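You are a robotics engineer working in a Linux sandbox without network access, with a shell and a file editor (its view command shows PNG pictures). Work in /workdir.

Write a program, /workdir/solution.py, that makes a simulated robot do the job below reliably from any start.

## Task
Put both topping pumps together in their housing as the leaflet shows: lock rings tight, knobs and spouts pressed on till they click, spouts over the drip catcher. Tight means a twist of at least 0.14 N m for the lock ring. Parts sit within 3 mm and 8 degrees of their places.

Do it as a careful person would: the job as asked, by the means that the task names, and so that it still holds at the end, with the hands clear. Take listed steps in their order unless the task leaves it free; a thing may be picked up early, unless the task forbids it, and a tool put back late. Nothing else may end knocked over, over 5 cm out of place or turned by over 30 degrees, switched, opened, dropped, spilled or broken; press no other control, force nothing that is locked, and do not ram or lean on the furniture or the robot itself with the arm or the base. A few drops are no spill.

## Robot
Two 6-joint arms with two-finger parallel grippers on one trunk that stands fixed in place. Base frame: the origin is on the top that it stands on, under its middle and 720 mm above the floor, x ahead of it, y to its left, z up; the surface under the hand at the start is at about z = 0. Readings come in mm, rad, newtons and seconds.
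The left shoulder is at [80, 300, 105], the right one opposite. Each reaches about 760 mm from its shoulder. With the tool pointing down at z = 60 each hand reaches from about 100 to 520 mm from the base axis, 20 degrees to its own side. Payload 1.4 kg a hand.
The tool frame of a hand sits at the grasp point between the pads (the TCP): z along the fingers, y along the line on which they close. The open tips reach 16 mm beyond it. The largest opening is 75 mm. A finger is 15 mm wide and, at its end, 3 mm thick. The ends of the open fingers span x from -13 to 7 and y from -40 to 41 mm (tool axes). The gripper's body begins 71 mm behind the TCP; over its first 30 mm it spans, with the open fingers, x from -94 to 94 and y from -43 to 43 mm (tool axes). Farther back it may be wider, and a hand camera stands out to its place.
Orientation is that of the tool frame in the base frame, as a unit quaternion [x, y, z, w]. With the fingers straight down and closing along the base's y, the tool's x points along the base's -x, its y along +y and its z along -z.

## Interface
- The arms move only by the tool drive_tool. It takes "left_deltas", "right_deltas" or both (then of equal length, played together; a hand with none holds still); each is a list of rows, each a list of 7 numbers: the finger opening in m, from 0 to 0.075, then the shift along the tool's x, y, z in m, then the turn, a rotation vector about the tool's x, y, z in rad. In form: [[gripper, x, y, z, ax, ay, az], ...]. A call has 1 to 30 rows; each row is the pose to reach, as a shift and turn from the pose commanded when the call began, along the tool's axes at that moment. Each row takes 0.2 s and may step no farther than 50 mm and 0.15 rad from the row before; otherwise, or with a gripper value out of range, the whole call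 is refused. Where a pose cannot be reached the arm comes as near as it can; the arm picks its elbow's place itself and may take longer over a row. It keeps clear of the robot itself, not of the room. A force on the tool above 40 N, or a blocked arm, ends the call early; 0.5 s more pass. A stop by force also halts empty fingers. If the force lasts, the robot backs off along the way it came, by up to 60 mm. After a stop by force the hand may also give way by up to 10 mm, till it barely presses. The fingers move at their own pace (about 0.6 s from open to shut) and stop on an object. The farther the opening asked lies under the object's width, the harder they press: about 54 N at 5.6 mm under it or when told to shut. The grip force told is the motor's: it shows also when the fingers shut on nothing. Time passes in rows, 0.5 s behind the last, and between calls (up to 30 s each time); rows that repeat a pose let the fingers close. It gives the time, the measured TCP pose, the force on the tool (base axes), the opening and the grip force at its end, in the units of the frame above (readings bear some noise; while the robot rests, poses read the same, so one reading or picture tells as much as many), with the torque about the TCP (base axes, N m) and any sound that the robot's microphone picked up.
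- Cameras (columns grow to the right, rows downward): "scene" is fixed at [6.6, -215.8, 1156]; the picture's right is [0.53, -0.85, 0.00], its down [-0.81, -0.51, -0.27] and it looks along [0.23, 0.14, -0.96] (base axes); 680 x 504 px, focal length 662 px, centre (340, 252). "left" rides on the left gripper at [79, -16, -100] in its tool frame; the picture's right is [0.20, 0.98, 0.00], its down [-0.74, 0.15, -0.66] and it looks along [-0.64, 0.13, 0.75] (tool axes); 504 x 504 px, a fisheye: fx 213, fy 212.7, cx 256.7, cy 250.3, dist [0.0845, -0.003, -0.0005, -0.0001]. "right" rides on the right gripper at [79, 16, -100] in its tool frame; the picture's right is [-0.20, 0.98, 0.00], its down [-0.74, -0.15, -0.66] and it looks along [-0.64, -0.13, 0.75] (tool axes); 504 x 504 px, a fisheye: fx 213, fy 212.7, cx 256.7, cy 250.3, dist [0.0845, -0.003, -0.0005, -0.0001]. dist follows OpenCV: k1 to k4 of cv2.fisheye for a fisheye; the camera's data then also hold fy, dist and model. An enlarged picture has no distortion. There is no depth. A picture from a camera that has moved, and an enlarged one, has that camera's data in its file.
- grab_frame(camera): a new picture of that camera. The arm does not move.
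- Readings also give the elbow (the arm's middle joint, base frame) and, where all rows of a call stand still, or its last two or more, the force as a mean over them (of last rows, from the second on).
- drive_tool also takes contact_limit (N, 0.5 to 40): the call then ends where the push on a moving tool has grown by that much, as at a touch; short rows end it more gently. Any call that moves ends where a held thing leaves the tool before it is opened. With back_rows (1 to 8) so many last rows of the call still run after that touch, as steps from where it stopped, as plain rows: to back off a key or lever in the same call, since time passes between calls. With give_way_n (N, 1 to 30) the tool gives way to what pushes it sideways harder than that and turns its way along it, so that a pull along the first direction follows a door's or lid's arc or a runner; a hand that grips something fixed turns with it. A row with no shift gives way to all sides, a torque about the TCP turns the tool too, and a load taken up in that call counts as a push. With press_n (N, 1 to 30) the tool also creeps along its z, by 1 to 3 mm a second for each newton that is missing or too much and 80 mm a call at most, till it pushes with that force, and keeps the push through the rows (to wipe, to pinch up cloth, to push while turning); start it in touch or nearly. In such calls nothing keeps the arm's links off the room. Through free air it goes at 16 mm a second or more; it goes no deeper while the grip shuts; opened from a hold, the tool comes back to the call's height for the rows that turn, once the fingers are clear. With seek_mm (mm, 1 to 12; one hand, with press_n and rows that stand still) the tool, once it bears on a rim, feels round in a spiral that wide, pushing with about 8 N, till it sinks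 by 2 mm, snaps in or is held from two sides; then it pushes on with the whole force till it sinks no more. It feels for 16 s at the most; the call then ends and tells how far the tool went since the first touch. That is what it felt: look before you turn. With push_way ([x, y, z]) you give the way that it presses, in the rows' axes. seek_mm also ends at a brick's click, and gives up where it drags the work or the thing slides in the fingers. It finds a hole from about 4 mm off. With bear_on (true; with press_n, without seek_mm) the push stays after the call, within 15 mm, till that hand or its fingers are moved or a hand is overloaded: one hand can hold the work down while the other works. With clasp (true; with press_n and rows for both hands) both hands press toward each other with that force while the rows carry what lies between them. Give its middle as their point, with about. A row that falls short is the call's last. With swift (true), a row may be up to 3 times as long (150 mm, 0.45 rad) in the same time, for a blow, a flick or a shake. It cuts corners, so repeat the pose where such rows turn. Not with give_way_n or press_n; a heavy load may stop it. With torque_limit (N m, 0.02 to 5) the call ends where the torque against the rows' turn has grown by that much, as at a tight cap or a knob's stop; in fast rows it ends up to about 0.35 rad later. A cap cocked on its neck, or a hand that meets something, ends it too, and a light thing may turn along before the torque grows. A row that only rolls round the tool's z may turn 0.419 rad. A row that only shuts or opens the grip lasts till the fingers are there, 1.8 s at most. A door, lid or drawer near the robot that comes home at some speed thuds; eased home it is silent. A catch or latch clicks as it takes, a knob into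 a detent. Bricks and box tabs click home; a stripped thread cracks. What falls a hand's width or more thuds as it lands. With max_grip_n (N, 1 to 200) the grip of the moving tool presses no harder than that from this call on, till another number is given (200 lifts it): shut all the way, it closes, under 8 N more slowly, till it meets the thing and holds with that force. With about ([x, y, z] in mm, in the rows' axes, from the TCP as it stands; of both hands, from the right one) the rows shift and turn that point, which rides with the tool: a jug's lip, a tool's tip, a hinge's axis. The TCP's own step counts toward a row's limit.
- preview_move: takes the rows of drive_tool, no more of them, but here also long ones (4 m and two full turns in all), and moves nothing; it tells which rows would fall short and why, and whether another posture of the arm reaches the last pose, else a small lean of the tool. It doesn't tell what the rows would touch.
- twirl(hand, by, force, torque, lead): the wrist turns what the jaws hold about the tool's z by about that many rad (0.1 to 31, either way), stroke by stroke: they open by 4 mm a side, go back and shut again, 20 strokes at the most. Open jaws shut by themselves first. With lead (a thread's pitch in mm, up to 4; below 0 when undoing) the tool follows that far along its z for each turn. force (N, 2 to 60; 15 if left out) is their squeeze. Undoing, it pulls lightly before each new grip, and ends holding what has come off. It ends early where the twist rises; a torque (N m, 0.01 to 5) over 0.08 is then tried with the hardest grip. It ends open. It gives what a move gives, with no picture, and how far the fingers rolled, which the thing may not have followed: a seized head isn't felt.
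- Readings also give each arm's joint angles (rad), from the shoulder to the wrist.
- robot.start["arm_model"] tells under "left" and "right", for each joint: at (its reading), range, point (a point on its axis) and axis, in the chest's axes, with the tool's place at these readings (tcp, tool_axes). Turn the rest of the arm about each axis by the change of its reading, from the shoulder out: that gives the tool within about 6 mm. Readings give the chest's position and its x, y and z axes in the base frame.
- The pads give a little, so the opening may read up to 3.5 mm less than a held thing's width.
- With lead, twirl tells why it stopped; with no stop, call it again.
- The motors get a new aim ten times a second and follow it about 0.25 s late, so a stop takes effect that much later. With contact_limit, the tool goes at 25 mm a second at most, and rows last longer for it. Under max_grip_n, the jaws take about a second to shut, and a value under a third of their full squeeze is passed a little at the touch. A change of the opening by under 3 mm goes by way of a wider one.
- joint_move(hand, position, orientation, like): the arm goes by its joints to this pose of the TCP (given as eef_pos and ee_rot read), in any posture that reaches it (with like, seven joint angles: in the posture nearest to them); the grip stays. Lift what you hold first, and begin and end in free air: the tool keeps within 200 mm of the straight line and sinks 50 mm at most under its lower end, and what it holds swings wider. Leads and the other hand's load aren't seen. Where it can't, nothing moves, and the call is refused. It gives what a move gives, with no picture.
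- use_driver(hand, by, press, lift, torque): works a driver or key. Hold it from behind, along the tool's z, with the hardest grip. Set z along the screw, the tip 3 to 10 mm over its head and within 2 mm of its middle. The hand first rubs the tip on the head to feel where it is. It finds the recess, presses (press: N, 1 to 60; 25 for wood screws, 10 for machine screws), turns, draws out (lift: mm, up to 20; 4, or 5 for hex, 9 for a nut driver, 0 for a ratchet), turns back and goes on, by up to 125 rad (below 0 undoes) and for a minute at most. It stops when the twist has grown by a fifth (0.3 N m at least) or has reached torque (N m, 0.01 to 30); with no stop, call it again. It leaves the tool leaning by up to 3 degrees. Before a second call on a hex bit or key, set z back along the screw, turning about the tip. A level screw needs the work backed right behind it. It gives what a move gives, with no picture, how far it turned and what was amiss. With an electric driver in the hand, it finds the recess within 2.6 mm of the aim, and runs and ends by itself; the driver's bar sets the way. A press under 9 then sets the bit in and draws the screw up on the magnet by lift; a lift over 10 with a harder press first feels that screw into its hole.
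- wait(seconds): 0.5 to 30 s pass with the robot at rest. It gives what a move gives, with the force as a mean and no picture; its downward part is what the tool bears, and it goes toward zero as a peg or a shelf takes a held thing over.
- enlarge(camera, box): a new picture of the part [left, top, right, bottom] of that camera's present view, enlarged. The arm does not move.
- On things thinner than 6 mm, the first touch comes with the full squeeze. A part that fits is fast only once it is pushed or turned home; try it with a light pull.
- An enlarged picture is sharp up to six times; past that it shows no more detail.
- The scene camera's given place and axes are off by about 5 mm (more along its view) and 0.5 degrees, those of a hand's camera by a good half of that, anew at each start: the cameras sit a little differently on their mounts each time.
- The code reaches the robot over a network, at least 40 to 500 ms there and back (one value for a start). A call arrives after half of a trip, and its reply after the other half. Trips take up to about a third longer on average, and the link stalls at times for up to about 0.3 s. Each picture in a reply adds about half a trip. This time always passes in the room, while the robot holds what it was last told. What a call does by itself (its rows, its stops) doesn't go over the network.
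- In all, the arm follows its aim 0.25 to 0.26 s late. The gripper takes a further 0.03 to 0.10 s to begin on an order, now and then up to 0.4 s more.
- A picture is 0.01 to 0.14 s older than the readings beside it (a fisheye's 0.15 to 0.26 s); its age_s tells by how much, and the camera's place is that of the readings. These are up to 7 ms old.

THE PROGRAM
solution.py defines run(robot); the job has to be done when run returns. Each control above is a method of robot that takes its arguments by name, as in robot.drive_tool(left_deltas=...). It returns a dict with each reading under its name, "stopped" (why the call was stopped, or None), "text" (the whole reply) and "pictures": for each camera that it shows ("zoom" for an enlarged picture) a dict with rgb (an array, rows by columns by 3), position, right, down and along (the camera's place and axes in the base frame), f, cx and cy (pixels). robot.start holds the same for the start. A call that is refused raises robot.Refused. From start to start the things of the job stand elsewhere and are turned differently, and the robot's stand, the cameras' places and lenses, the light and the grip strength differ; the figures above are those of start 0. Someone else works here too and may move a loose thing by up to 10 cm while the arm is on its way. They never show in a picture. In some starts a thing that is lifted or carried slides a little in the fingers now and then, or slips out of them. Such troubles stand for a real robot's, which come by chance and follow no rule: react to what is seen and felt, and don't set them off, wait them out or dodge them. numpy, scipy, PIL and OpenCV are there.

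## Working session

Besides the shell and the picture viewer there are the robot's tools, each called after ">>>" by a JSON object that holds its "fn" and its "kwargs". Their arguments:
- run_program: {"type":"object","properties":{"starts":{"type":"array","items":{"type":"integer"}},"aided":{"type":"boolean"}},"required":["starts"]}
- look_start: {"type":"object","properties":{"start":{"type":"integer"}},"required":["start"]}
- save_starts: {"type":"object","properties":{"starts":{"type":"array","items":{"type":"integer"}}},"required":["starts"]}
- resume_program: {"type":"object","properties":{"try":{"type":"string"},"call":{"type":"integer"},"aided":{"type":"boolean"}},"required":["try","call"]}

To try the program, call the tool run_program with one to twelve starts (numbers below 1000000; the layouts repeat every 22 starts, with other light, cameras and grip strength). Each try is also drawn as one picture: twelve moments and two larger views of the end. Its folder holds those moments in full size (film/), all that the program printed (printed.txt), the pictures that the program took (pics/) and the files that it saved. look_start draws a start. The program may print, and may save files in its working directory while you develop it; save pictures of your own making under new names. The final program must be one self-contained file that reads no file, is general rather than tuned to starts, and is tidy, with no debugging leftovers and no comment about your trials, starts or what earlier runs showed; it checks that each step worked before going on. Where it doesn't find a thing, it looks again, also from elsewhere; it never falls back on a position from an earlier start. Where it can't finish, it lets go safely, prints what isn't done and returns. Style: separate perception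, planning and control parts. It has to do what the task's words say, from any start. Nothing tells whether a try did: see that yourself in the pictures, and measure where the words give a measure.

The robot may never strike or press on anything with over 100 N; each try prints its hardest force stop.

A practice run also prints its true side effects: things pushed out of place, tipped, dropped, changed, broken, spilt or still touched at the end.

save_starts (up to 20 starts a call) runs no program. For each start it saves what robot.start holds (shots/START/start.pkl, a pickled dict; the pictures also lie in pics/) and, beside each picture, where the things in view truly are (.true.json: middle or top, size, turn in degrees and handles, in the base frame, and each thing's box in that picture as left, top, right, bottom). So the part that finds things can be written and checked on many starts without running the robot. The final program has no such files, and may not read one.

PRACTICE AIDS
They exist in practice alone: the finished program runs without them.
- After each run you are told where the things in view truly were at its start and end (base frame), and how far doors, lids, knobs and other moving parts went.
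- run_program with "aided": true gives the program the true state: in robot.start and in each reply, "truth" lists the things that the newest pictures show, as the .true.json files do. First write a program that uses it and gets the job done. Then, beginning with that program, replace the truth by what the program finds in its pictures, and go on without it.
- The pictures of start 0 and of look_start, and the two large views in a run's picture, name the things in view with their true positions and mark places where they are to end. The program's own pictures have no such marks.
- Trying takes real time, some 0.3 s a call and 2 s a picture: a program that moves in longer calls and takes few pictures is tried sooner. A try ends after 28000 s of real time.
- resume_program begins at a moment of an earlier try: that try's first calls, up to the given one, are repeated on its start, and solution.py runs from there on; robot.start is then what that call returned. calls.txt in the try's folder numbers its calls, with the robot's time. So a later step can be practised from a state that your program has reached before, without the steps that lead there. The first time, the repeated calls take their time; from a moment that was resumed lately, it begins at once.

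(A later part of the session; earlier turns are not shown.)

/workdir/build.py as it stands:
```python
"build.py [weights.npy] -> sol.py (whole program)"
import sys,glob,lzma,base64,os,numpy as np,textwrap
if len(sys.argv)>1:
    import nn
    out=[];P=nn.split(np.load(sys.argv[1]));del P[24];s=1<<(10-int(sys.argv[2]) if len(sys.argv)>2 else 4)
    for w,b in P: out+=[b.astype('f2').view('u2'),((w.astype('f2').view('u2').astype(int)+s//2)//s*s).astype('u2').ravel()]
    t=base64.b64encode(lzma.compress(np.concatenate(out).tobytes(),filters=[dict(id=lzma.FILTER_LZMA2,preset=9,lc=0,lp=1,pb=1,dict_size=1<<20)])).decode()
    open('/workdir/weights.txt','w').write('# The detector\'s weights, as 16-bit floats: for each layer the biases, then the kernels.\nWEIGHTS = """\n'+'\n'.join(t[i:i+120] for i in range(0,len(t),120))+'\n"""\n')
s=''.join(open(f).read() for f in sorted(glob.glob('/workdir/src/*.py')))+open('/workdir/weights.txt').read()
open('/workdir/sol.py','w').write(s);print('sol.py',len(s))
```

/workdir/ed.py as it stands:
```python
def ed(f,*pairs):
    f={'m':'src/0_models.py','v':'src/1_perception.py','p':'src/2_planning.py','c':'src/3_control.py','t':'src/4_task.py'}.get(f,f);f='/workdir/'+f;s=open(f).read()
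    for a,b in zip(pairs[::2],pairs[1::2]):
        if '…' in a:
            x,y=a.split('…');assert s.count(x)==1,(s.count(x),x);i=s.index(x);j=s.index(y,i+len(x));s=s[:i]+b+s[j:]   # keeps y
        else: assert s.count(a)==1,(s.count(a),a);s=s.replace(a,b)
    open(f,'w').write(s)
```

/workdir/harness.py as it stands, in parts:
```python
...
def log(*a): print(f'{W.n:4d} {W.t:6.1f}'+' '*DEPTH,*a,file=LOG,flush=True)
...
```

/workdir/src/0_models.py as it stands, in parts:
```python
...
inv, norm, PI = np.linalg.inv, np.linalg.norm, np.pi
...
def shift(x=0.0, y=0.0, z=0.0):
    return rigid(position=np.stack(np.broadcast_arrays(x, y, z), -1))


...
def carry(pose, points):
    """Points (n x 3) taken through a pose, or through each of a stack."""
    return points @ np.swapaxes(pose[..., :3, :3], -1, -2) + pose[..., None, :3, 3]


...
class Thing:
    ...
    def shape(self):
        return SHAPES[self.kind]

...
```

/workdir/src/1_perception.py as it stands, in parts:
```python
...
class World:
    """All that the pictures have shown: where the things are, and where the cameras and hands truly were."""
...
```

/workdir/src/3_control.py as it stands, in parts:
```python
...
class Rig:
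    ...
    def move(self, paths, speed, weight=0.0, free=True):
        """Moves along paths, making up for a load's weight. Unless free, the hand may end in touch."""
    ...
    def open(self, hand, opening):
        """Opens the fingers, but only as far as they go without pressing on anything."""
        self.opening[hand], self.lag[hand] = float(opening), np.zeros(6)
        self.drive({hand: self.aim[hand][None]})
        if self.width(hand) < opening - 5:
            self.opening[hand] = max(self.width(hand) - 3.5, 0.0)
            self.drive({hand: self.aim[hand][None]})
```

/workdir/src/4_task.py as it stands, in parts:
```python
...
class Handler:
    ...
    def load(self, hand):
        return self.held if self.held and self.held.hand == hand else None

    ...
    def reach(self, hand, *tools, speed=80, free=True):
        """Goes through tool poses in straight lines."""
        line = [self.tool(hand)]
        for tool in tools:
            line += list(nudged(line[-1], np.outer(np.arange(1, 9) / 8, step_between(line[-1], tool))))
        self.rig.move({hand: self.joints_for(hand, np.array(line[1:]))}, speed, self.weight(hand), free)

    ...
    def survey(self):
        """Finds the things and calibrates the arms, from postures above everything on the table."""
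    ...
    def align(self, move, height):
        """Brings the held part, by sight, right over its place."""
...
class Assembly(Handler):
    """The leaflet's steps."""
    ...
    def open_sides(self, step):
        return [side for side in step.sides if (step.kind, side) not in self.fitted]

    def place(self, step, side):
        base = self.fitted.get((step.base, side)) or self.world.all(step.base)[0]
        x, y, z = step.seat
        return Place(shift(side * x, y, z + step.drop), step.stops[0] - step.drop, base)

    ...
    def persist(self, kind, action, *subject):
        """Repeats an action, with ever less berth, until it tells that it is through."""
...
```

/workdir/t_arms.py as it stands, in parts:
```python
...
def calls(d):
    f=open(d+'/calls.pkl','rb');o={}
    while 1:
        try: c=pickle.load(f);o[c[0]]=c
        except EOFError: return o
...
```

```bash
cd /workdir && sed -n 295,502p src/4_task.py
```

```text
            _, room = Space(self.world, hand).clearances(self.joints_for(hand, move.give[None]), part.width)
            if room < -9 or not close_to(inv(part.in_hand), move.grasp["pose"], 6, 0.15):
                raise Setback(f"the {part.kind} slid in the fingers")
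            wanted = shift(z=height) @ move.give
            if close_to(part.pose, wanted @ part.in_hand, 3.5, 0.05):
                return
            if not close_to(self.tool(hand), wanted, 25 + HEADROOM / 2, 0.3):
                raise Setback("the place has moved")
            self.reach(hand, wanted)

    def height(self, move):
        """How far the held part is over its place."""
        return self.tool(move.hand)[Z, 3] - move.give[Z, 3]

    def lower(self, move, height, depth, aside=0j, feel=False):
        """Lowers the held part between two heights over its place. Gives how far it fell short."""
        hand, gate = move.hand, max(depth, height - 20)
        self.align(move, height)
        self.reach(hand, *shift(aside.real, aside.imag, [height, gate]) @ move.give, speed=25, free=False)
        if feel and self.height(move) > gate + CAUGHT and gate < depth + CAUGHT:   # else the soft arm creeps forward
            self.rig.push(hand, self.joints_for(hand, shift(aside.real, aside.imag, [self.height(move)]) @ move.give), 5)
        if feel and self.height(move) > gate + CAUGHT:
            self.rig.seek(hand, -self.tool(hand)[Z, :3])
            aside = complex(*(self.tool(hand) - move.give)[:2, 3])
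        if gate > depth and self.height(move) < gate + CAUGHT:
            self.reach(hand, shift(aside.real, aside.imag, depth) @ move.give, speed=50, free=False)
        return self.height(move) - depth

    def withdraw(self, move, height):
        self.reach(move.hand, shift(z=height - self.height(move)) @ self.tool(move.hand))

    def insert(self, move, height, depth, feel_from=len(ASIDES), caught=CAUGHT, play=np.inf):
        """Lowers the held part into or onto something. Where it catches, it is tried a little aside and watched
        from elsewhere, and from a given attempt on it feels round for the hole."""
        part = move.part
        for attempt, aside in enumerate(ASIDES):
            sank = self.lower(move, height, depth, part.bias + aside, feel=attempt >= feel_from) < caught
            beside = complex(*((self.tool(move.hand) - move.give) @ part.in_hand)[:2, 3])
            if self.rig.clicked or sank and abs(beside) < play:
                return
            if abs(beside) > play:   # down the rim's outer side, so the hole is the other way
                part.bias = 0.5 * part.bias - 2.5 * beside / abs(beside)
            self.withdraw(move, height)
            if attempt % 3 == 2:
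                self.post_watcher(move.hand, [move.give, self.tool(move.hand)], move.place.mouth, anew=True)
        part.failed_grasps += (inv(part.in_hand),)
        raise Setback("it didn't go in")

    def set_down(self, move):
        self.travel_to(move.hand, shift(z=move.place.rise) @ move.give)
        move.part.bias = 0j
        if move.place.base:
            self.insert(move, move.place.rise, -1.5, feel_from=0, caught=8, play=IN_LINE + 2)
        elif self.lower(move, move.place.rise, -1.5) > 16:
            self.back_off(move.hand)
            move.part.stopovers = ()
            raise Setback("something is in the way")
        self.let_go(move.part)
        self.back_off(move.hand)
        self.look(move.hand, move.part.middle)

    def touch_up(self, part, place, spread, daring):
        """Slides or swivels a part where it stands. The soft arm aims beyond by as much as friction holds it back."""
        if not (move := plan_touch_up(self.world, part, place, daring)):
            raise Setback("no grasp was found")
        self.post_watcher(move.hand, [move.take, move.give], part.middle)
        self.take(move)
        aim = move.give
        try:
            for _ in range(7):
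                self.rig.move({move.hand: self.joints_for(move.hand, aim[None])}, 25, free=False)
                aim = nudged(aim, step_between(self.tool(move.hand), move.give))
                if close_to(self.tool(move.hand), move.give, 5, 0.05):
                    break
        finally:
            self.let_go(part)
            self.world.loosen(part, spread=spread)
        self.back_off(move.hand)
        self.look(move.hand, part.middle)

    def hand_over(self, move):
        self.travel_to(move.hand, move.give)
        self.look(move.hand, move.place.pose[:3, 3])
        self.take(replace(move, hand=OTHER[move.hand], grasp=move.place.next_grasp, start_turn=np.eye(4)))


@dataclass
class Step:
    """One step of the leaflet."""
    kind: str
    base: str            # the kind of thing that the part goes into or onto
    seat: tuple          # its place there; x is mirrored for the left pump
    stops: tuple         # heights above that place at which it is lined up
    drop: float = 0.0    # the height at which it is let go
    sides: tuple = (-1, 1)
    clicks: bool = False
    feel_from: int = len(ASIDES)   # the first attempt that feels round; a long part would swivel in the fingers
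    play: float = 5.0    # how far aside of its place it may be seen


STEPS = [
    Step("jar", "housing", (51.7, 33, 12), (80,)),
    BODIES := Step("body", "jar", (0, 16, 14), (98, 18), feel_from=1),
    Step("ball", "body", (0, 0, 2), (126,), drop=120),
    Step("spring", "body", (0, 0, 8), (116,), drop=84, feel_from=5),
    Step("plunger", "body", (0, 0, 78), (46,), feel_from=4, play=14),
    Step("ring", "body", (0, 0, 108), (63, 14), play=10),
    Step("brown knob", "plunger", (0, 0, 74), (18,), sides=(-1,), clicks=True, feel_from=2),
    Step("red knob", "plunger", (0, 0, 74), (18,), sides=(1,), clicks=True, feel_from=2),
    SPOUTS := Step("spout", "body", (0, -54.3, 91.4), (19,), clicks=True, feel_from=0),
    CATCHER := Step("catcher", "housing", (0, -67.8, 9), (14,), sides=(0,)),
]
# The parts that go into the housing with a corner leading: that corner, and its way in legs, each under the height that
# it must get below. Each point: how far it is beyond its place along x, y and z, how steeply the part dips toward it
# along x and y, and how far it is swivelled.
LEAD_INS = {
    "jar": ((0, 55), {68: [(-6, -6, 77, 0, 0.13, 0), (-6, -6, 63, 0, 0.13, 0)],
                      64: [(-6, 5, 62, 0, 0.13, 0), (-6, 5, 59, 0, 0, 0)],
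                      19: [(-3, 2, 45, 0, 0, 0), (4, 0, 36, -0.025, 0, 0), (4, 0, 13, -0.04, 0, 0)],
                      14: [(0, 0, -1.5, 0, 0, 0)]}),
    "catcher": ((90, 26), {5.8: [(-6, -5.5, 10, 0.04, 0.14, 0), (-6, -5.5, 1, 0.04, 0.14, 0)],
                           3.4: [(8, 7, 1, 0.04, 0.14, 0), (7, 6, 0, 0.04, 0, 0), (6, 6, -2, 0, -0.02, 0.045),
                                 (6, 6, -3, 0, -0.02, -0.045), (-6, -4, -3, 0, 0, 0), (3, 2, -3, 0, 0, 0),
                                 (0, 0, -1.5, 0, 0, 0)]}),
}
THREAD = 4 * PI   # a ring turns this far till it is tight
TWIST = 0.2       # N m: it is tight when it withstands this twice in a row, each time with a fresh grip


class Assembly(Handler):
    """The leaflet's steps."""
    PATIENCE = 14   # setbacks for each part; for all together five times as many

    def __init__(self, robot):
        super().__init__(robot)
        self.fitted = {}   # (kind, side) -> the part
        self.setbacks = 0
        self.done = set()  # (kind, side) of those that are also tight, clicked home and turned right

    def open_sides(self, step):
        return [side for side in step.sides if (step.kind, side) not in self.fitted]

    def place(self, step, side):
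        base = self.fitted.get((step.base, side)) or self.world.all(step.base)[0]
        x, y, z = step.seat
        return Place(shift(side * x, y, z + step.drop), step.stops[0] - step.drop, base)

    def assemble(self):
        self.survey()
        for kind, hints in [(kind, self.world.hints(kind)) for kind in self.world.missing()]:
            if kind in self.world.missing():
                self.search(kind, hints)
        self.persist("housing", self.set_housing)
        for count, step in enumerate(STEPS + [SPOUTS], 1):   # the catcher passes the spouts, so they are checked again
            while any(map(self.open_sides, STEPS[:count])):
                self.persist(step.kind, self.make_move)
            for side in step.sides:
                if finish := {"ring": self.tighten, "spout": self.point_spout, "catcher": self.bed_catcher}.get(step.kind):
                    self.persist(step.kind, finish, step, side)
                self.done.add((step.kind, side))

    def persist(self, kind, action, *subject):
        """Repeats an action, with ever less berth, until it tells that it is through."""
        spent, upset = 0, False
        while spent < (self.PATIENCE if self.setbacks < 5 * self.PATIENCE or kind == "hands" else 0):
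            try:
                if upset:
                    self.recover()
                if action(*subject, daring=min(spent // 2, 3)):
                    return
                spent, upset = spent + 0.5, False
            except Setback as setback:
                print(f"{kind}: {setback}")
                spent, upset, self.setbacks = spent + 1, True, self.setbacks + 1
        raise Setback(f"too many setbacks with the {kind}")

    def set_housing(self, daring):
        """Draws the housing a little way if its tray reaches under an arm's foot. Tells whether the tray is free."""
        if not (self.world.all("housing") or self.search("housing", self.world.hints("housing"))):
            raise Setback("it wasn't found")
        housing = self.world.all("housing")[0]
        gap, way = away_from_feet(carry(self.seat(CATCHER, 0), SHAPES["catcher"].hull))
        if not (free := gap >= 9 or daring > 0):
            housing.lift = 0.0
            self.touch_up(housing, Place(shift(*(17 - gap) * way + 3 * UP) @ housing.pose, 0.0), None, daring)
        return free

    def make_move(self, daring):
        """Brings a part of the first open step to its place, or nearer to it. Tells whether it is there."""
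        step = next(filter(self.open_sides, STEPS))
        if self.held and self.held.kind != step.kind:
            self.put_aside(daring)
        for kind in (step.base, step.kind):
            if not [thing for thing in self.world.all(kind) if kind == step.base or not thing.fitted]:
                if not self.search(kind, self.world.hints(kind)):
                    raise Setback(f"the {kind} wasn't found")
        parts = [self.held] if self.held else [part for part in self.world.all(step.kind) if not part.fitted]
        parts = [part for part in parts if self.world.floor(part.middle[None]) > BOARD_TOP] or parts   # fallen onto the work
        places = {self.place(step, side): side for side in self.open_sides(step)}
        for part, place in product(parts, places):
            if step.clicks and self.rig.clicked and norm((part.pose - place.pose)[:3, 3]) < 20:   # home at a later touch
                self.leave_fitted(step, part, place, places[place], part.hand)
                return True
        self.rig.clicked = False
        move = plan_move(self.world, parts, list(places), self.random)
        if not move:
            self.inspect(parts[self.random.integers(len(parts))].middle)
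            raise Setback("no grasp was found")
```

```bash
cd /workdir && cat harness.py && cat stub.py && cat cfg_catch.json
```

```text
"dev harness: logs, checkpoints. cfg.json: until (kind or 'survey'), resume (checkpoint path), extra (module with go(job,W))"
import sys,os,time,pickle,json,traceback,io,shutil,numpy as np
import sol
from sol import *
np.set_printoptions(suppress=True,linewidth=200,precision=1)
NAME={'housing':'pump housing','catcher':'drip catcher','jar':'pump jar','body':'pump body','ball':'valve ball','spring':'return spring','plunger':'plunger','ring':'lock ring','brown knob':'pump knob','red knob':'pump knob','spout':'spout'}
LOG=None;DEPTH=0;W=None;JOB=None
def log(*a): print(f'{W.n:4d} {W.t:6.1f}'+' '*DEPTH,*a,file=LOG,flush=True)
def slim(r):
    r=dict(r);r['pictures']={k:dict(p,rgb=cv2.imencode('.png',np.asarray(p['rgb']))[1].tobytes()) for k,p in r.get('pictures',{}).items()};return r
class Wrap:
    def __init__(s,robot,start=None,n=0):
        s._r=robot;s.Refused=robot.Refused;s.start=start or robot.start;s.n=n;s.t=0;s.f=open('calls.pkl','wb');s.truth=robot.start.get('truth') or []
        pickle.dump((n,'start',{},s.start),s.f)
    def __getattr__(s,name):
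        def call(**kw):
            try: r=getattr(s._r,name)(**kw)
            except s.Refused as e: log('REFUSED',name,e);raise
            s.n+=1;s.t=r.get('time_s',s.t);pickle.dump((s.n,name,kw,slim(r)),s.f);s.f.flush()
            s.truth=r.get('truth') or []
            if name not in('grab_frame','enlarge'):
                for h in HANDS:
                    if h+'_deltas' in kw or kw.get('hand')==h:
                        o={k:v for k,v in kw.items() if 'deltas' not in k}
                        snd=[l for l in r['text'].split('\n') if not l.startswith(('left_','right_','left joints allow','right joints allow','time_s','chest','truth')) and l.strip()]
                        log('.',h[0],len(kw.get(h+'_deltas',[])),o or '',np.array(r[h+'_eef_pos']),'F',np.array(r.get(h+'_mean force',r[h+'_ft_force'])),'T',r[h+'_ft_torque'],'w',r[h+'_width'],r['stopped'] or '',' | '.join(snd)[:300])
            return r
        return call
def true_of(t):
    c=[u for u in W.truth if u['name']==NAME.get(t.kind)]
    if c:
        u=min(c,key=lambda u:norm(u['centre']-t.middle))
        if norm(u['centre']-t.middle)<60: return u
def gauge(world):
    "planar motion that takes truth into the world frame"
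    P=[(t.middle,np.array(u['centre'])) for t in world.things if not t.hand and t.kind!='spout' for u in [true_of(t)] if u]
    if len(P)<3: return np.eye(4)
    a,b=map(np.array,zip(*P));w=np.ones(len(a))
    for k in range(8):
        ma,mb=w@a/w.sum(),w@b/w.sum();A,B=a-ma,b-mb
        G=shift(*ma[:2])@turn(Z,np.arctan2(w@(B[:,0]*A[:,1]-B[:,1]*A[:,0]),w@(A*B)[:,:2].sum(1)))@shift(*-mb[:2])
        w=1/(1+(norm(carry(G,b)-a,axis=1)/2)**2)
    return G
def errors(world,least=0):
    G=gauge(world);out=[]
    for t in world.things:
        u=true_of(t)
        if u:
            e=t.middle-carry(G,np.array([u['centre']]))[0];d=np.degrees(lean(t.pose))
            if t.hand or norm(e)>least: out.append(f"{'*'*bool(t.hand)}{t.kind} {e} {d:.0f}/{u['tilt']}")
        elif not least or t.hand: out.append(f"{t.kind} @{t.middle.round()} {np.degrees(lean(t.pose)):.0f}")
    return '; '.join(out)
def show(a):
    if isinstance(a,Move): return f"<{a.part.kind} {a.hand} from {a.part.middle.round()} to {a.place.pose[:3,3].round()} w{a.grasp['width']} g{a.grasp['pose'][:3,3]} gz{a.grasp['pose'][:3,2]} tilt {180-np.degrees(lean(a.take)):.0f}/{180-np.degrees(lean(a.give)):.0f}>"
    if isinstance(a,(Thing,Step)): return a.kind
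    if isinstance(a,np.ndarray): return str(a[:3,3] if a.shape==(4,4) else a) if a.size<17 else '..'
    return str(a) if isinstance(a,(str,int,float,bool,np.number,np.bool_)) else '_'
class Saver(pickle.Pickler):
    def persistent_id(s,o):
        if isinstance(o,Wrap): return 'robot'
        if isinstance(o,Detector): return 'det'
        if isinstance(o,np.ndarray) and o.dtype==np.uint8 and o.ndim==3: return o.shape
class Loader(pickle.Unpickler):
    def persistent_load(s,k): return W if k=='robot' else Detector() if k=='det' else np.broadcast_to(np.uint8(0),k)
def load(path): Assembly.setbacks=0;return Loader(open(path,'rb')).load()
def checkpoint(job): Saver(open(f'ck{W.n}.pkl','wb')).dump(job)
def trace(cls,name,before=None,after=None):
    f=getattr(cls,name,None)
    if not f: return
    def g(self,*a,**k):
        global DEPTH
        if before: before(self)
        log(name,*map(show,a));DEPTH+=1;t0=time.process_time()
        try: r=f(self,*a,**k)
        except Setback as e:
            if not getattr(e,'told',0): log('SETBACK',e);e.told=1
            raise
        finally: DEPTH-=1
        if after: after(self,r)
        if isinstance(r,(bool,np.bool_,float,str)) and r is not True: log('->',name,r)
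        return r
    setattr(cls,name,g)
def dump_view(world,v):
    pickle.dump(dict(call=v.call,cam=v.camera,pose=v.pose,n=sum(len(i) for i,j in v.matches.values()),opening=v.width,tools=v.tools,mount=world.cameras[v.camera].mount if v.camera!='scene' else None,
        things=[(t.kind,t.pose if t in world.things and t.since<=v.number and not t.hand else p,h,f) for t,p,h,f in v.snap]+[(t.kind,t.pose,None,t.fitted) for t in world.things if t.since<=v.number and all(t is not s[0] for s in v.snap)]),VF);VF.flush()
def instrument():
    for n in 'travel back_off inspect search post_watcher take let_go align set_down put_in insert check_seat recover clear_hands press_home stroke lower approach slip_in hand_over'.split()+CFG.get('trace',[]): trace(Assembly,n)
    def snap(s,views):
        for v in views: v.snap=[(t,t.pose,t.hand,t.fitted) for t in s.world.things]
        log('seen',[f'{v.camera[0]}{sum(len(i) for i,j in v.matches.values())}' for v in views],errors(s.world,3),f'ev {s.held.evidence:.1f}' if s.held else '')
    trace(Assembly,'look',after=snap)
    def done(s,r):
        if 'leaflet' in s.world.missing() and CFG.get('hack'):
            m=np.mean([t.middle for t in s.world.things if 'board' in t.kind],0);t=Thing('leaflet',shift(m[0]+260,m[1])@turn(Z,-PI/2),s.world.count);s.world.things.append(t);s.world.memory=s.world.memory.extended([t])
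        log('survey',to_step(gauge(s.world))*[1,1,1,1e3,1e3,1e3],errors(s.world),'MISSING',s.world.missing());checkpoint(s)
        if CFG.get('until')=='survey': raise Stop
    trace(Assembly,'survey',after=done)
    trace(Assembly,'make_move',before=checkpoint);trace(Assembly,'tighten',before=checkpoint);trace(Assembly,'point_spout',before=checkpoint)
    for n in CFG.get('ck',[]): trace(Assembly,n,before=checkpoint)
    f=Assembly.persist
    def persist(s,kind,*a):
        if kind==CFG.get('until'): raise Stop
        try: return f(s,kind,*a)
        except Setback:
            if not CFG.get('skip') or kind=='hands': raise
            log('SETBACK GIVEUP',kind);print('GIVEUP',kind)
            if len(a)>1: return
            st=next(filter(s.open_sides,STEPS));gone=s.open_sides(st);dead={st.kind}
            for x in STEPS:
                if x.base in dead or x.kind=='ring' and 'plunger' in dead: dead.add(x.kind)
                if x.kind in dead: x.sides=tuple(y for y in x.sides if y not in gone)
    Assembly.persist=persist
    if 'steps' in CFG: STEPS[:]=[replace(s,sides=tuple(x for x in s.sides if x in CFG.get('sides',(-1,0,1)))) for s in STEPS if s.kind in CFG['steps']]
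    av=World.add_view
    def add_view(w,*a,**k):
        v=av(w,*a,**k);v.call=W.n;v.snap=[(t,t.pose,t.hand,t.fitted) for t in w.things if w.count>40];v.tools={h:(JOB.rig.joints(h),JOB.rig.width(h)) for h in HANDS};v.width=None if v.camera=='scene' else JOB.rig.width(v.camera);return v
    World.add_view=add_view
    rm=World.remember
    def remember(w,keep=0):
        for v in w.views[:len(w.views)-keep]*(len(w.views)>keep): dump_view(w,v)
        rm(w,keep)
    World.remember=remember
    pm=sol.plan_move
    def plan(*a,**k):
        t0=time.process_time();m=pm(*a,**k);log('plan',show(m),f'{time.process_time()-t0:.1f}s');return m
    sol.plan_move=plan
class Stop(Exception): pass
def run(robot):
    global LOG,W,CFG,VF,JOB
    CFG=json.load(open('/workdir/cfg.json'));LOG=open('log.txt','w');VF=open('views.pkl','wb');instrument()
    if CFG.get('resume'):
        p='/workdir/runs/'+CFG['resume'];W=Wrap(robot,pickle.load(open(os.path.dirname(p)+'/calls.pkl','rb'))[3],int(p.split('/ck')[1][:-4]));JOB=job=load(p);job.rig.reading={**job.rig.reading,**robot.start};Assembly.survey=lambda s:None
    else: W=Wrap(robot);JOB=job=Assembly(W)
    Detector.QUARTER_TURNS=CFG.get('turns',(0,1,2,3))
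    if 'patience' in CFG: Assembly.PATIENCE=CFG['patience']
    try:
        if CFG.get('extra'): __import__(CFG['extra']).go(job,W,log)
        else: job.assemble()
    except Stop: pass
    except Exception: traceback.print_exc(file=LOG);print(traceback.format_exc().splitlines()[-1])
    try:
        if CFG.get('until')!='survey': job.recover();job.persist('hands',job.clear_hands)
    except Exception: traceback.print_exc(file=LOG)
    job.world.remember();log('END cpu',time.process_time(),len(job.fitted));print('done',len(job.done),'fitted',len(job.fitted),'missing',job.world.missing())
import os,sys
os.environ['OPENBLAS_NUM_THREADS']='1'
sys.path.insert(0,'/workdir')
from harness import run
{"patience":5,"skip":1,"turns":[0],"steps":["jar","body","spout","catcher"]}
```

```bash
cd /workdir && grep -n "def follow" -A42 src/1_perception.py && grep -n "def astray" -A22 src/1_perception.py && grep -n "^ADRIFT\|^SEATED\|^SWIVELLING\|def near_to" -A2 src/*.py && grep -n '"catcher"' src/0_models.py src/2_planning.py && python3 -c "
import pickle
f=open('runs/037_start333/calls.pkl','rb');r=pickle.load(f);print([t for t in r[3]['truth'] if t['name'] in('drip catcher','pump housing')])"
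```

```text
595:    def follow(self, part, views, guesses):
596-        """Fits a part that isn't on the table. Gives each mark's support.
597-
598-        Each guess is a pose and a prior; the first is the expected one."""
599-        seen = sightings_in(views, part)
600-        part.pose, best = fit_pose(part.shape, guesses[0][0], seen, guesses[0][1], (4, 4, 3, 2, 1.5, 1.5))
601-        to_beat = 1.3 * best.sum() + 0.8
602-        for pose, prior in guesses:
603-            pose, support = fit_pose(part.shape, pose, seen, prior, FAR_SLACKS)
604-            if support.sum() > to_beat:
605-                part.pose, best, to_beat = pose, support, 1.1 * support.sum()
606-        for view in views:
607-            i, j, _ = best_pairs(carry(part.pose, part.shape.marks), part.shape.mark_ids, placed(view.seen, view.pose), 3)
608-            if part.hand:
609-                view.seen = np.delete(view.seen, j)
610-            self.match(view)
611-        return best
612-
613-    def astray(self, part, seat, play, views, evidence):
614-        """The pose of a part that these views show off its seat with so much evidence, or None."""
615-        shape, seen = part.shape, sightings_in(views, part)
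616-        seen = seen[norm(np.cross(part.middle - seen["origin"], seen["ray"]), axis=1) < 250]
617-        seated = fit_pose(shape, seat, seen, near_to(seat, np.array(SEATED) / 10), (0.6 * play,))[1].sum()
618-        near, near_support = fit_pose(shape, seat, seen, near_to(seat, ADRIFT), FAR_SLACKS)
619-        for pose, support in sorted([(near, near_support.sum() + 0.3), self.propose(part.kind, seen)], key=lambda p: -p[1]):
620-            if support > 1.6 * seated + evidence:
621-                return pose
622-        return None
623-
624-
625-LOOKALIKE = {"brown knob": "red knob", "red knob": "brown knob"}
626-FAR_SLACKS = (20, 20, 14, 10, 8, 5, 3, 2, 1.5, 1.5)
627-# How far a part in the housing may be from where it is expected: three shifts and three turns.
628-SEATED = (1.5, 1.5, 1.0, 0.01, 0.01, 0.02)
629-SCREWED = (1.5, 1.5, 3.0, 0.01, 0.01, 0.02)
630-SWIVELLING = (1.5, 1.5, 1.0, 0.01, 0.01, 0.5)
631-ADRIFT = (5.0, 5.0, 5.0, 0.1, 0.1, 0.1)
632-
633-
634-def sightings_in(views, of=None):
635-    return np.concatenate([view.sightings(of) for view in views] + [np.zeros(0, SIGHTING)])
636-
637-
613:    def astray(self, part, seat, play, views, evidence):
614-        """The pose of a part that these views show off its seat with so much evidence, or None."""
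615-        shape, seen = part.shape, sightings_in(views, part)
616-        seen = seen[norm(np.cross(part.middle - seen["origin"], seen["ray"]), axis=1) < 250]
617-        seated = fit_pose(shape, seat, seen, near_to(seat, np.array(SEATED) / 10), (0.6 * play,))[1].sum()
618-        near, near_support = fit_pose(shape, seat, seen, near_to(seat, ADRIFT), FAR_SLACKS)
619-        for pose, support in sorted([(near, near_support.sum() + 0.3), self.propose(part.kind, seen)], key=lambda p: -p[1]):
620-            if support > 1.6 * seated + evidence:
621-                return pose
622-        return None
623-
624-
625-LOOKALIKE = {"brown knob": "red knob", "red knob": "brown knob"}
626-FAR_SLACKS = (20, 20, 14, 10, 8, 5, 3, 2, 1.5, 1.5)
627-# How far a part in the housing may be from where it is expected: three shifts and three turns.
628-SEATED = (1.5, 1.5, 1.0, 0.01, 0.01, 0.02)
629-SCREWED = (1.5, 1.5, 3.0, 0.01, 0.01, 0.02)
630-SWIVELLING = (1.5, 1.5, 1.0, 0.01, 0.01, 0.5)
631-ADRIFT = (5.0, 5.0, 5.0, 0.1, 0.1, 0.1)
632-
633-
634-def sightings_in(views, of=None):
635-    return np.concatenate([view.sightings(of) for view in views] + [np.zeros(0, SIGHTING)])
src/1_perception.py:207:def near_to(expected, spread):
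src/1_perception.py-208-    """The prior that a pose lies within the given spreads of the expected one."""
src/1_perception.py-209-    return lambda pose: (np.diag(1 / np.array(spread)), step_between(pose, expected) / spread)
--
src/1_perception.py:628:SEATED = (1.5, 1.5, 1.0, 0.01, 0.01, 0.02)
src/1_perception.py-629-SCREWED = (1.5, 1.5, 3.0, 0.01, 0.01, 0.02)
src/1_perception.py:630:SWIVELLING = (1.5, 1.5, 1.0, 0.01, 0.01, 0.5)
src/1_perception.py:631:ADRIFT = (5.0, 5.0, 5.0, 0.1, 0.1, 0.1)
src/1_perception.py-632-
src/1_perception.py-633-
src/0_models.py:287:    "catcher": Shape(1, corners("catcher corner", 88.3, (-24.3, 24.3), 19),
src/2_planning.py:359:    "catcher": Handling([(shift(x, y, 12) @ ACROSS, 39, abs(x) / 70) for x in range(-72, 73, 18) for y in (-13, -6, 0, 6, 13)]
[{'name': 'pump housing', 'centre': [253.0, -175.0, 41.0], 'size': [200.0, 198.0, 82.0], 'yaw': -90.0, 'tilt': 0, 'foot_top_z': [0.0, 82.0]}, {'name': 'drip catcher', 'centre': [185.0, -627.0, 10.0], 'size': [180.0, 52.0, 19.0], 'yaw': -44.0, 'tilt': 0, 'foot_top_z': [0.0, 19.0]}]
```

```bash
cd /workdir && sed -n 287,291p src/0_models.py && cat > x_bed.py <<'EOF'
import numpy as np, sol, harness
from sol import *
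def go(job,W,log):
    step=STEPS[-1]
    last={}
    def truth():
        for t in W.truth: last[t['name']]=t
        h,c=last.get('pump housing'),last.get('drip catcher')
        if not(h and c): return None
        seat=job.seat(step,0);d=np.array(c['centre'])-h['centre']
        return np.r_[(seat[:3,:3].T@d)[:2]+[0,67.8],c['centre'][2]-18.5],c['tilt'],c['foot_top_z']
    ex=Assembly.examine
    fo=World.follow
    def follow(w,part,views,g):
        r=fo(w,part,views,g)
        if part.kind=='catcher' and not part.hand:
            m=part.shape.marks;a=carry(inv(job.seat(step,0))@part.pose,m)-m
            log('BED',len(views),'sup',r.round(1),f'sum {r.sum():.1f} x {a[:,0].mean():.1f} y {a[:,1].mean():.1f} z',a[:,2].round(1),'TRUE',truth())
        return r
    World.follow=follow
    job.survey()
    job.persist("housing", job.set_housing)
    truth()
    for s in STEPS:
        while job.open_sides(s): job.persist(s.kind,job.make_move)
    log('BED plain')
    job.persist('catcher',job.bed_catcher,step,0)
    slip=Assembly.slip_in
    for off in [(8*(1 if job.random.random()<.5 else -1),0)]:
        def wrong(s,step,move):
            s.align(move,move.place.rise)
            p=move.place.pose
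            s.reach(move.hand,*(p@shift(off[0],off[1],[14,5])@inv(p)@move.give),speed=30,free=False)
            Assembly.slip_in=slip
        Assembly.slip_in=wrong
        c=job.fitted.pop(('catcher',0));c.fitted=False
        cs=Assembly.check_seat;Assembly.check_seat=lambda *a:None
        log('BED wrong',off)
        job.persist('catcher',job.make_move)
        Assembly.check_seat=cs
        job.persist('catcher',job.bed_catcher,step,0)
EOF
echo '{"patience":8,"turns":[0,1],"steps":["catcher"],"extra":"x_bed","trace":["bed_catcher"]}' > cfg.json; python3 build.py; cat sol.py stub.py > solution.py
```

```text
    "catcher": Shape(1, corners("catcher corner", 88.3, (-24.3, 24.3), 19),
                     tub(90, 26, 19, 2.5) + [block(x - 1.5, x + 1.5, -25, 25, 0, 18) for x in range(-72, 73, 18)], symmetry=2),
}
LIFT = 45.0   # a part is lifted straight off the table by this much

sol.py 836343
```

>>> {"fn": "run_program", "kwargs": {"starts": [348,342,334,340], "aided": true}}

```text
start 348: the program ran to its end; ended at 187 s after 138 calls; force stops 0; side effects: none; picture: runs/039_start348/film.png
truly, at the start (base frame, mm): pump housing middle [302.0, -232.0, 41.0], turned -90.0 degrees; drip catcher middle [386.0, -720.0, 10.0], turned 47.0 degrees; pump jar middle [465.0, 152.0, 56.0], turned -111.0 degrees; pump body middle [453.0, -10.0, 65.0], turned 16.0 degrees; valve ball middle [129.0, 75.0, 8.0], turned -145.0 degrees; return spring middle [456.0, -177.0, 35.0], turned 124.0 degrees; plunger middle [333.0, 114.0, 50.0], turned 8.0 degrees; pump jar middle [507.0, -527.0, 55.0], turned -146.0 degrees; pump body middle [69.0, -595.0, 26.0], turned -2.0 degrees; valve ball middle [393.0, -450.0, 16.0], turned 50.0 degrees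; return spring middle [-8.0, -519.0, 11.0], turned 128.0 degrees; plunger middle [156.0, -386.0, 42.0], turned 70.0 degrees; lock ring middle [367.0, 25.0, 17.0], turned -175.0 degrees; pump knob middle [438.0, -123.0, 13.0], turned -159.0 degrees; spout middle [273.0, 66.0, 16.0], turned 53.0 degrees; lock ring middle [455.0, -234.0, 9.0], turned 85.0 degrees
truly, at the end (base frame, mm): pump housing middle [302.0, -232.0, 41.0], turned -90.0 degrees; drip catcher middle [233.0, -233.0, 19.0], turned 90.0 degrees; pump jar middle [465.0, 152.0, 56.0], turned -111.0 degrees; pump body middle [453.0, -10.0, 65.0], turned 16.0 degrees; valve ball middle [129.0, 75.0, 8.0], turned -145.0 degrees; return spring middle [456.0, -177.0, 35.0], turned 124.0 degrees; plunger middle [333.0, 114.0, 50.0], turned 8.0 degrees; pump jar middle [507.0, -527.0, 55.0], turned -146.0 degrees; pump body middle [69.0, -595.0, 26.0], turned -2.0 degrees; valve ball middle [393.0, -450.0, 16.0], turned 50.0 degrees; return spring middle [-8.0, -519.0, 11.0], turned 128.0 degrees; plunger middle [156.0, -386.0, 42.0], turned 70.0 degrees; lock ring middle [367.0, 25.0, 17.0], turned -175.0 degrees; pump knob middle [438.0, -123.0, 13.0], turned -159.0 degrees; spout middle [273.0, 66.0, 16.0], turned 53.0 degrees; lock ring middle [455.0, -234.0, 9.0], turned 85.0 degrees
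catcher: it rides on the tray's rim
done 0 fitted 1 missing []

start 342: the program ran to its end; ended at 331 s after 257 calls; force stops 0; side effects: none; picture: runs/039_start342/film.png
truly, at the start (base frame, mm): pump housing middle [179.0, -133.0, 41.0], turned -88.0 degrees; drip catcher middle [269.0, -582.0, 10.0], turned 168.0 degrees; pump jar middle [361.0, 239.0, 57.0], turned -1.0 degrees; pump body middle [383.0, 76.0, 65.0], turned 145.0 degrees; valve ball middle [556.0, 227.0, 8.0], turned -48.0 degrees; return spring middle [163.0, 150.0, 11.0], turned 90.0 degrees; plunger middle [142.0, 215.0, 9.0], turned 85.0 degrees; pump jar middle [523.0, -484.0, 54.0], turned -172.0 degrees; pump body middle [394.0, -328.0, 65.0], turned 83.0 degrees; valve ball middle [408.0, -142.0, 8.0], turned 86.0 degrees; return spring middle [322.0, -149.0, 35.0], turned -175.0 degrees; plunger middle [441.0, -478.0, 50.0], turned -105.0 degrees; lock ring middle [120.0, 112.0, 9.0], turned -120.0 degrees; pump knob middle [324.0, -40.0, 13.0], turned -145.0 degrees; spout middle [431.0, 247.0, 13.0], turned 118.0 degrees; lock ring middle [382.0, -435.0, 17.0], turned -65.0 degrees
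truly, at the end (base frame, mm): pump housing middle [198.0, -126.0, 41.0], turned -93.0 degrees; drip catcher middle [130.0, -122.0, 19.0], turned 87.0 degrees; pump jar middle [361.0, 239.0, 57.0], turned -1.0 degrees; pump body middle [383.0, 76.0, 65.0], turned 145.0 degrees; valve ball middle [556.0, 227.0, 8.0], turned -48.0 degrees; return spring middle [163.0, 150.0, 11.0], turned 90.0 degrees; plunger middle [142.0, 215.0, 9.0], turned 85.0 degrees; pump jar middle [523.0, -484.0, 54.0], turned -172.0 degrees; pump body middle [394.0, -328.0, 65.0], turned 83.0 degrees; valve ball middle [408.0, -142.0, 8.0], turned 86.0 degrees; return spring middle [322.0, -149.0, 35.0], turned -175.0 degrees; plunger middle [441.0, -478.0, 50.0], turned -105.0 degrees; lock ring middle [120.0, 112.0, 9.0], turned -120.0 degrees; pump knob middle [324.0, -40.0, 13.0], turned -145.0 degrees; spout middle [431.0, 247.0, 13.0], turned 118.0 degrees; lock ring middle [382.0, -435.0, 17.0], turned -65.0 degrees
catcher: the catcher wasn't seen where it had been
catcher: the catcher wasn't seen where it had been
catcher: it rides on the tray's rim
catcher: the catcher wasn't seen where it had been
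catcher: the catcher wasn't seen where it had been
done 0 fitted 1 missing []

start 334: the program ran to its end; ended at 288 s after 158 calls; force stops 0; side effects: none; picture: runs/039_start334/film.png
truly, at the start (base frame, mm): pump housing middle [325.0, -212.0, 41.0], turned -94.0 degrees; drip catcher middle [364.0, -765.0, 10.0], turned -175.0 degrees; pump jar middle [384.0, 79.0, 58.0], turned -142.0 degrees; pump body middle [413.0, -28.0, 65.0], turned -90.0 degrees; return spring middle [350.0, 169.0, 35.0], turned 3.0 degrees; plunger middle [84.0, -48.0, 42.0], turned -152.0 degrees; pump jar middle [583.0, -566.0, 50.0], turned 160.0 degrees; pump body middle [413.0, -422.0, 65.0], turned -90.0 degrees; valve ball middle [66.0, -161.0, 8.0], turned -164.0 degrees; return spring middle [242.0, -398.0, 43.0], turned -52.0 degrees; plunger middle [374.0, -485.0, 50.0], turned 14.0 degrees; lock ring middle [90.0, 54.0, 9.0], turned 173.0 degrees; pump knob middle [402.0, 176.0, 13.0], turned 170.0 degrees; spout middle [200.0, 76.0, 17.0], turned 0.0 degrees; lock ring middle [375.0, -665.0, 9.0], turned 114.0 degrees; pump knob middle [475.0, -342.0, 13.0], turned -96.0 degrees
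truly, at the end (base frame, mm): pump housing middle [325.0, -212.0, 41.0], turned -94.0 degrees; drip catcher middle [257.0, -207.0, 19.0], turned -94.0 degrees; pump jar middle [384.0, 79.0, 58.0], turned -142.0 degrees; pump body middle [413.0, -28.0, 65.0], turned -90.0 degrees; return spring middle [350.0, 169.0, 35.0], turned 3.0 degrees; plunger middle [84.0, -48.0, 42.0], turned -152.0 degrees; pump jar middle [583.0, -566.0, 50.0], turned 160.0 degrees; pump body middle [413.0, -422.0, 65.0], turned -90.0 degrees; valve ball middle [66.0, -161.0, 8.0], turned -164.0 degrees; return spring middle [242.0, -398.0, 43.0], turned -52.0 degrees; plunger middle [374.0, -485.0, 50.0], turned 14.0 degrees; lock ring middle [90.0, 54.0, 9.0], turned 173.0 degrees; pump knob middle [402.0, 176.0, 13.0], turned 170.0 degrees; spout middle [200.0, 76.0, 17.0], turned 0.0 degrees; lock ring middle [375.0, -665.0, 9.0], turned 114.0 degrees; pump knob middle [475.0, -342.0, 13.0], turned -96.0 degrees
catcher: it rides on the tray's rim
done 0 fitted 1 missing []

start 340: the program ran to its end; ended at 331 s after 243 calls; force stops 0; side effects: none; picture: runs/039_start340/film.png
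truly, at the start (base frame, mm): pump housing middle [322.0, 75.0, 41.0], turned -90.0 degrees; drip catcher middle [324.0, -409.0, 10.0], turned -29.0 degrees; pump jar middle [450.0, 396.0, 58.0], turned -144.0 degrees; pump body middle [421.0, 264.0, 65.0], turned -91.0 degrees; valve ball middle [307.0, 473.0, 8.0], turned 95.0 degrees; return spring middle [305.0, 267.0, 43.0], turned -110.0 degrees; plunger middle [224.0, 466.0, 42.0], turned -30.0 degrees; pump jar middle [522.0, -277.0, 55.0], turned 49.0 degrees; pump body middle [334.0, -129.0, 65.0], turned -155.0 degrees; valve ball middle [189.0, -80.0, 8.0], turned 101.0 degrees; return spring middle [87.0, -55.0, 35.0], turned -27.0 degrees; plunger middle [479.0, -59.0, 42.0], turned -4.0 degrees; pump knob middle [158.0, 284.0, 13.0], turned -153.0 degrees; spout middle [280.0, 379.0, 16.0], turned -33.0 degrees; lock ring middle [145.0, 98.0, 9.0], turned 60.0 degrees; pump knob middle [47.0, -167.0, 13.0], turned 44.0 degrees
truly, at the end (base frame, mm): pump housing middle [320.0, 73.0, 41.0], turned -88.0 degrees; drip catcher middle [253.0, 71.0, 19.0], turned -88.0 degrees; pump jar middle [450.0, 396.0, 58.0], turned -144.0 degrees; pump body middle [421.0, 264.0, 65.0], turned -91.0 degrees; valve ball middle [307.0, 473.0, 8.0], turned 95.0 degrees; return spring middle [305.0, 267.0, 43.0], turned -110.0 degrees; plunger middle [224.0, 466.0, 42.0], turned -30.0 degrees; pump jar middle [522.0, -277.0, 55.0], turned 49.0 degrees; pump body middle [334.0, -129.0, 65.0], turned -155.0 degrees; valve ball middle [189.0, -80.0, 8.0], turned 101.0 degrees; return spring middle [87.0, -55.0, 35.0], turned -27.0 degrees; plunger middle [479.0, -59.0, 42.0], turned -4.0 degrees; lock ring middle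 [152.0, 426.0, 9.0], turned 153.0 degrees; pump knob middle [158.0, 284.0, 13.0], turned -153.0 degrees; spout middle [280.0, 379.0, 16.0], turned -33.0 degrees; lock ring middle [145.0, 98.0, 9.0], turned 60.0 degrees
catcher: it rides on the tray's rim
catcher: the catcher doesn't sit in its place
catcher: it rides on the tray's rim
done 0 fitted 1 missing []
```

```bash
cd /workdir && for s in 348 342 334 340; do echo == $s; grep "BED\|SETBACK" runs/039_start$s/log.txt | sed 's/array//g; s/  */ /g' | cut -c1-210; done
```

```text
== 348
 66 98.4 BED plain
 71 101.5 BED 4 sup [1.5 0. 1.8 1. ] sum 4.3 x -0.0 y -0.0 z [-0.6 -0.8 -0.4 -0.6] TRUE (([-0.3, 0.8, 0.5]), 0, [9.0, 28.0])
 76 107.2 BED 8 sup [2.8 0.4 3.3 1.9] sum 8.4 x 0.1 y -0.3 z [-0.8 -0.8 -0.6 -0.6] TRUE (([-0.3, 0.8, 0.5]), 0, [9.0, 28.0])
 76 107.2 BED wrong (-8, 0)
 97 129.1 BED 4 sup [1.3 0.6 1. 0.5] sum 3.3 x -7.6 y -0.8 z [ 5.5 5.1 0. -0.4] TRUE (([-8.3, 0.8, 3.5]), 2, [9.0, 34.0])
 102 133.3 BED 8 sup [2.8 2. 3.8 1.8] sum 10.5 x -7.6 y -0.8 z [ 5.5 4.5 -0.3 -1.2] TRUE (([-8.3, 0.8, 3.5]), 2, [9.0, 34.0])
 102 133.3 SETBACK it rides on the tray's rim
 131 167.9 BED 4 sup [2.1 0.3 1.5 2.1] sum 6.0 x 0.8 y -2.5 z [-0.9 0.1 -0.5 0.5] TRUE (([ 0.6, -1.2, 0.5]), 0, [9.0, 28.0])
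 136 173.7 BED 8 sup [3.4 1.1 3.3 2.6] sum 10.3 x 0.9 y -2.4 z [-0.9 -0.5 -0.4 -0. ] TRUE (([ 0.7, -1.2, 0.5]), 0, [9.0, 28.0])
== 342
 131 187.3 BED plain
 136 191.9 BED 4 sup [2.2 1.3 0.7 1.3] sum 5.4 x -0.0 y -0.9 z [-0.5 -0.9 0.2 -0.3] TRUE (([-0.2, 0.6, 0.5]), 0, [9.0, 28.0])
 141 195.7 BED 8 sup [3.8 2.4 2.5 3.4] sum 12.1 x -0.4 y -0.8 z [-0.6 -0.8 0. -0.2] TRUE (([-0.1, 0.6, 0.5]), 0, [9.0, 28.0])
 141 195.7 BED wrong (-8, 0)
 153 209.0 SETBACK the catcher wasn't seen where it had been
 164 220.5 SETBACK the catcher wasn't seen where it had been
 190 243.8 BED 4 sup [2.2 1.5 1.3 0.5] sum 5.5 x -7.7 y 0.4 z [5.6 5. 6.5 5.9] TRUE (([-6.7, 1.1, 6.5]), 0, [15.0, 34.0])
 195 249.7 BED 8 sup [5. 3.3 3.9 1. ] sum 13.2 x -7.8 y 0.1 z [5.7 5.1 6.5 5.9] TRUE (([-6.8, 1.1, 6.5]), 0, [15.0, 34.0])
 195 249.7 SETBACK it rides on the tray's rim
 208 268.8 SETBACK the catcher wasn't seen where it had been
 220 280.5 SETBACK the catcher wasn't seen where it had been
 249 314.2 BED 4 sup [1.5 1.1 1.7 0.6] sum 4.9 x -0.4 y -0.7 z [-0.2 -0.1 0.6 0.7] TRUE (([ 0.9, -0.3, 0.5]), 0, [9.0, 28.0])
 254 319.2 BED 8 sup [4.6 1.6 4.6 1.7] sum 12.6 x -0.6 y -0.6 z [-0.3 -0.9 -0.1 -0.7] TRUE (([ 0.9, -0.3, 0.5]), 0, [9.0, 28.0])
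== 334
 57 115.7 BED plain
 62 121.2 BED 4 sup [2.7 0.5 2. 0.6] sum 5.7 x 0.8 y -0.5 z [-0.1 -0.7 -0.3 -0.9] TRUE (([1.2, 0.7, 0.5]), 0, [9.0, 28.0])
 67 128.9 BED 8 sup [5.2 0.6 3.7 1.4] sum 11.0 x 0.6 y -0.5 z [-0.1 -0.1 -0.2 -0.2] TRUE (([1.2, 0.7, 0.5]), 0, [9.0, 28.0])
 67 128.9 BED wrong (-8, 0)
 88 167.3 BED 3 sup [1.5 0.4 2.4 1.2] sum 5.4 x -5.9 y 2.1 z [5.7 5.2 6.1 5.6] TRUE (([-4.9, 3.2, 6.5]), 0, [15.0, 34.0])
 93 175.6 BED 7 sup [3.6 1.4 4.7 2.2] sum 12.0 x -5.8 y 2.2 z [5.6 5.3 5.9 5.6] TRUE (([-4.9, 3.2, 6.5]), 0, [15.0, 34.0])
 93 175.6 SETBACK it rides on the tray's rim
 151 265.3 BED 4 sup [1.5 1.4 2.7 0.7] sum 6.4 x -0.9 y -1.6 z [-0.1 0. -0.5 -0.4] TRUE (([ 0.5, -0.4, 0.5]), 0, [9.0, 28.0])
 156 272.6 BED 8 sup [3. 2.3 4.8 2.2] sum 12.2 x -1.0 y -1.5 z [-0.1 0.2 -0.3 -0.1] TRUE (([ 0.4, -0.4, 0.5]), 0, [9.0, 28.0])
== 340
 63 95.7 BED plain
 68 98.3 BED 4 sup [2.2 1.2 1.6 0.8] sum 5.8 x 0.1 y -0.0 z [ 1.2 1.5 -0.2 0.2] TRUE (([0.6, 0.8, 0.5]), 0, [9.0, 28.0])
 73 103.9 BED 8 sup [4. 2.2 3.4 1.7] sum 11.3 x 0.2 y -0.2 z [ 1. 0.8 -0.2 -0.4] TRUE (([0.6, 0.8, 0.5]), 0, [9.0, 28.0])
 73 103.9 BED wrong (8, 0)
 99 128.7 BED 4 sup [2.6 0.6 0.8 0.6] sum 4.5 x 6.5 y -0.6 z [0.1 0.9 5.6 6.4] TRUE (([ 7.4, -0.3, 3.5]), 2, [9.0, 34.0])
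 104 134.1 BED 8 sup [4.3 1.1 2.5 1.8] sum 9.7 x 6.6 y -0.7 z [ 0. -0.2 6.1 5.9] TRUE (([ 7.3, -0.3, 3.5]), 2, [9.0, 34.0])
 104 134.1 SETBACK it rides on the tray's rim
 150 198.2 SETBACK the catcher doesn't sit in its place
 205 272.2 BED 4 sup [2.1 1.4 1.2 0.9] sum 5.7 x -0.8 y 0.3 z [ 1.6 7. -0. 5.4] TRUE (([-0.9, 2.8, 3.5]), 7, [9.0, 34.0])
 210 280.0 BED 8 sup [4.9 2.2 3.7 1.6] sum 12.4 x -0.9 y 0.3 z [ 0.5 6.1 -0.3 5.3] TRUE (([-0.9, 2.8, 3.5]), 7, [9.0, 34.0])
 210 280.0 SETBACK it rides on the tray's rim
 240 317.5 BED 4 sup [2.8 1. 1.8 0.3] sum 6.0 x -0.6 y -0.2 z [ 0.8 0.8 -0.2 -0.2] TRUE (([0.1, 0.8, 0.5]), 0, [9.0, 28.0])
```

```bash
cd /workdir && cat > e.py <<'EOF'
from ed import ed
ed('t','amiss[:, Z].max()) < 4 + 0.5 * daring:','amiss[:, Z].max()) < 3.5 + 0.3 * daring:')
EOF
python3 e.py && python3 build.py && cp sol.py solution.py && cp sol.py final_b.py && python3 -c "import solution" && cp cfg_full.json cfg.json
```

```text
sol.py 836345
```

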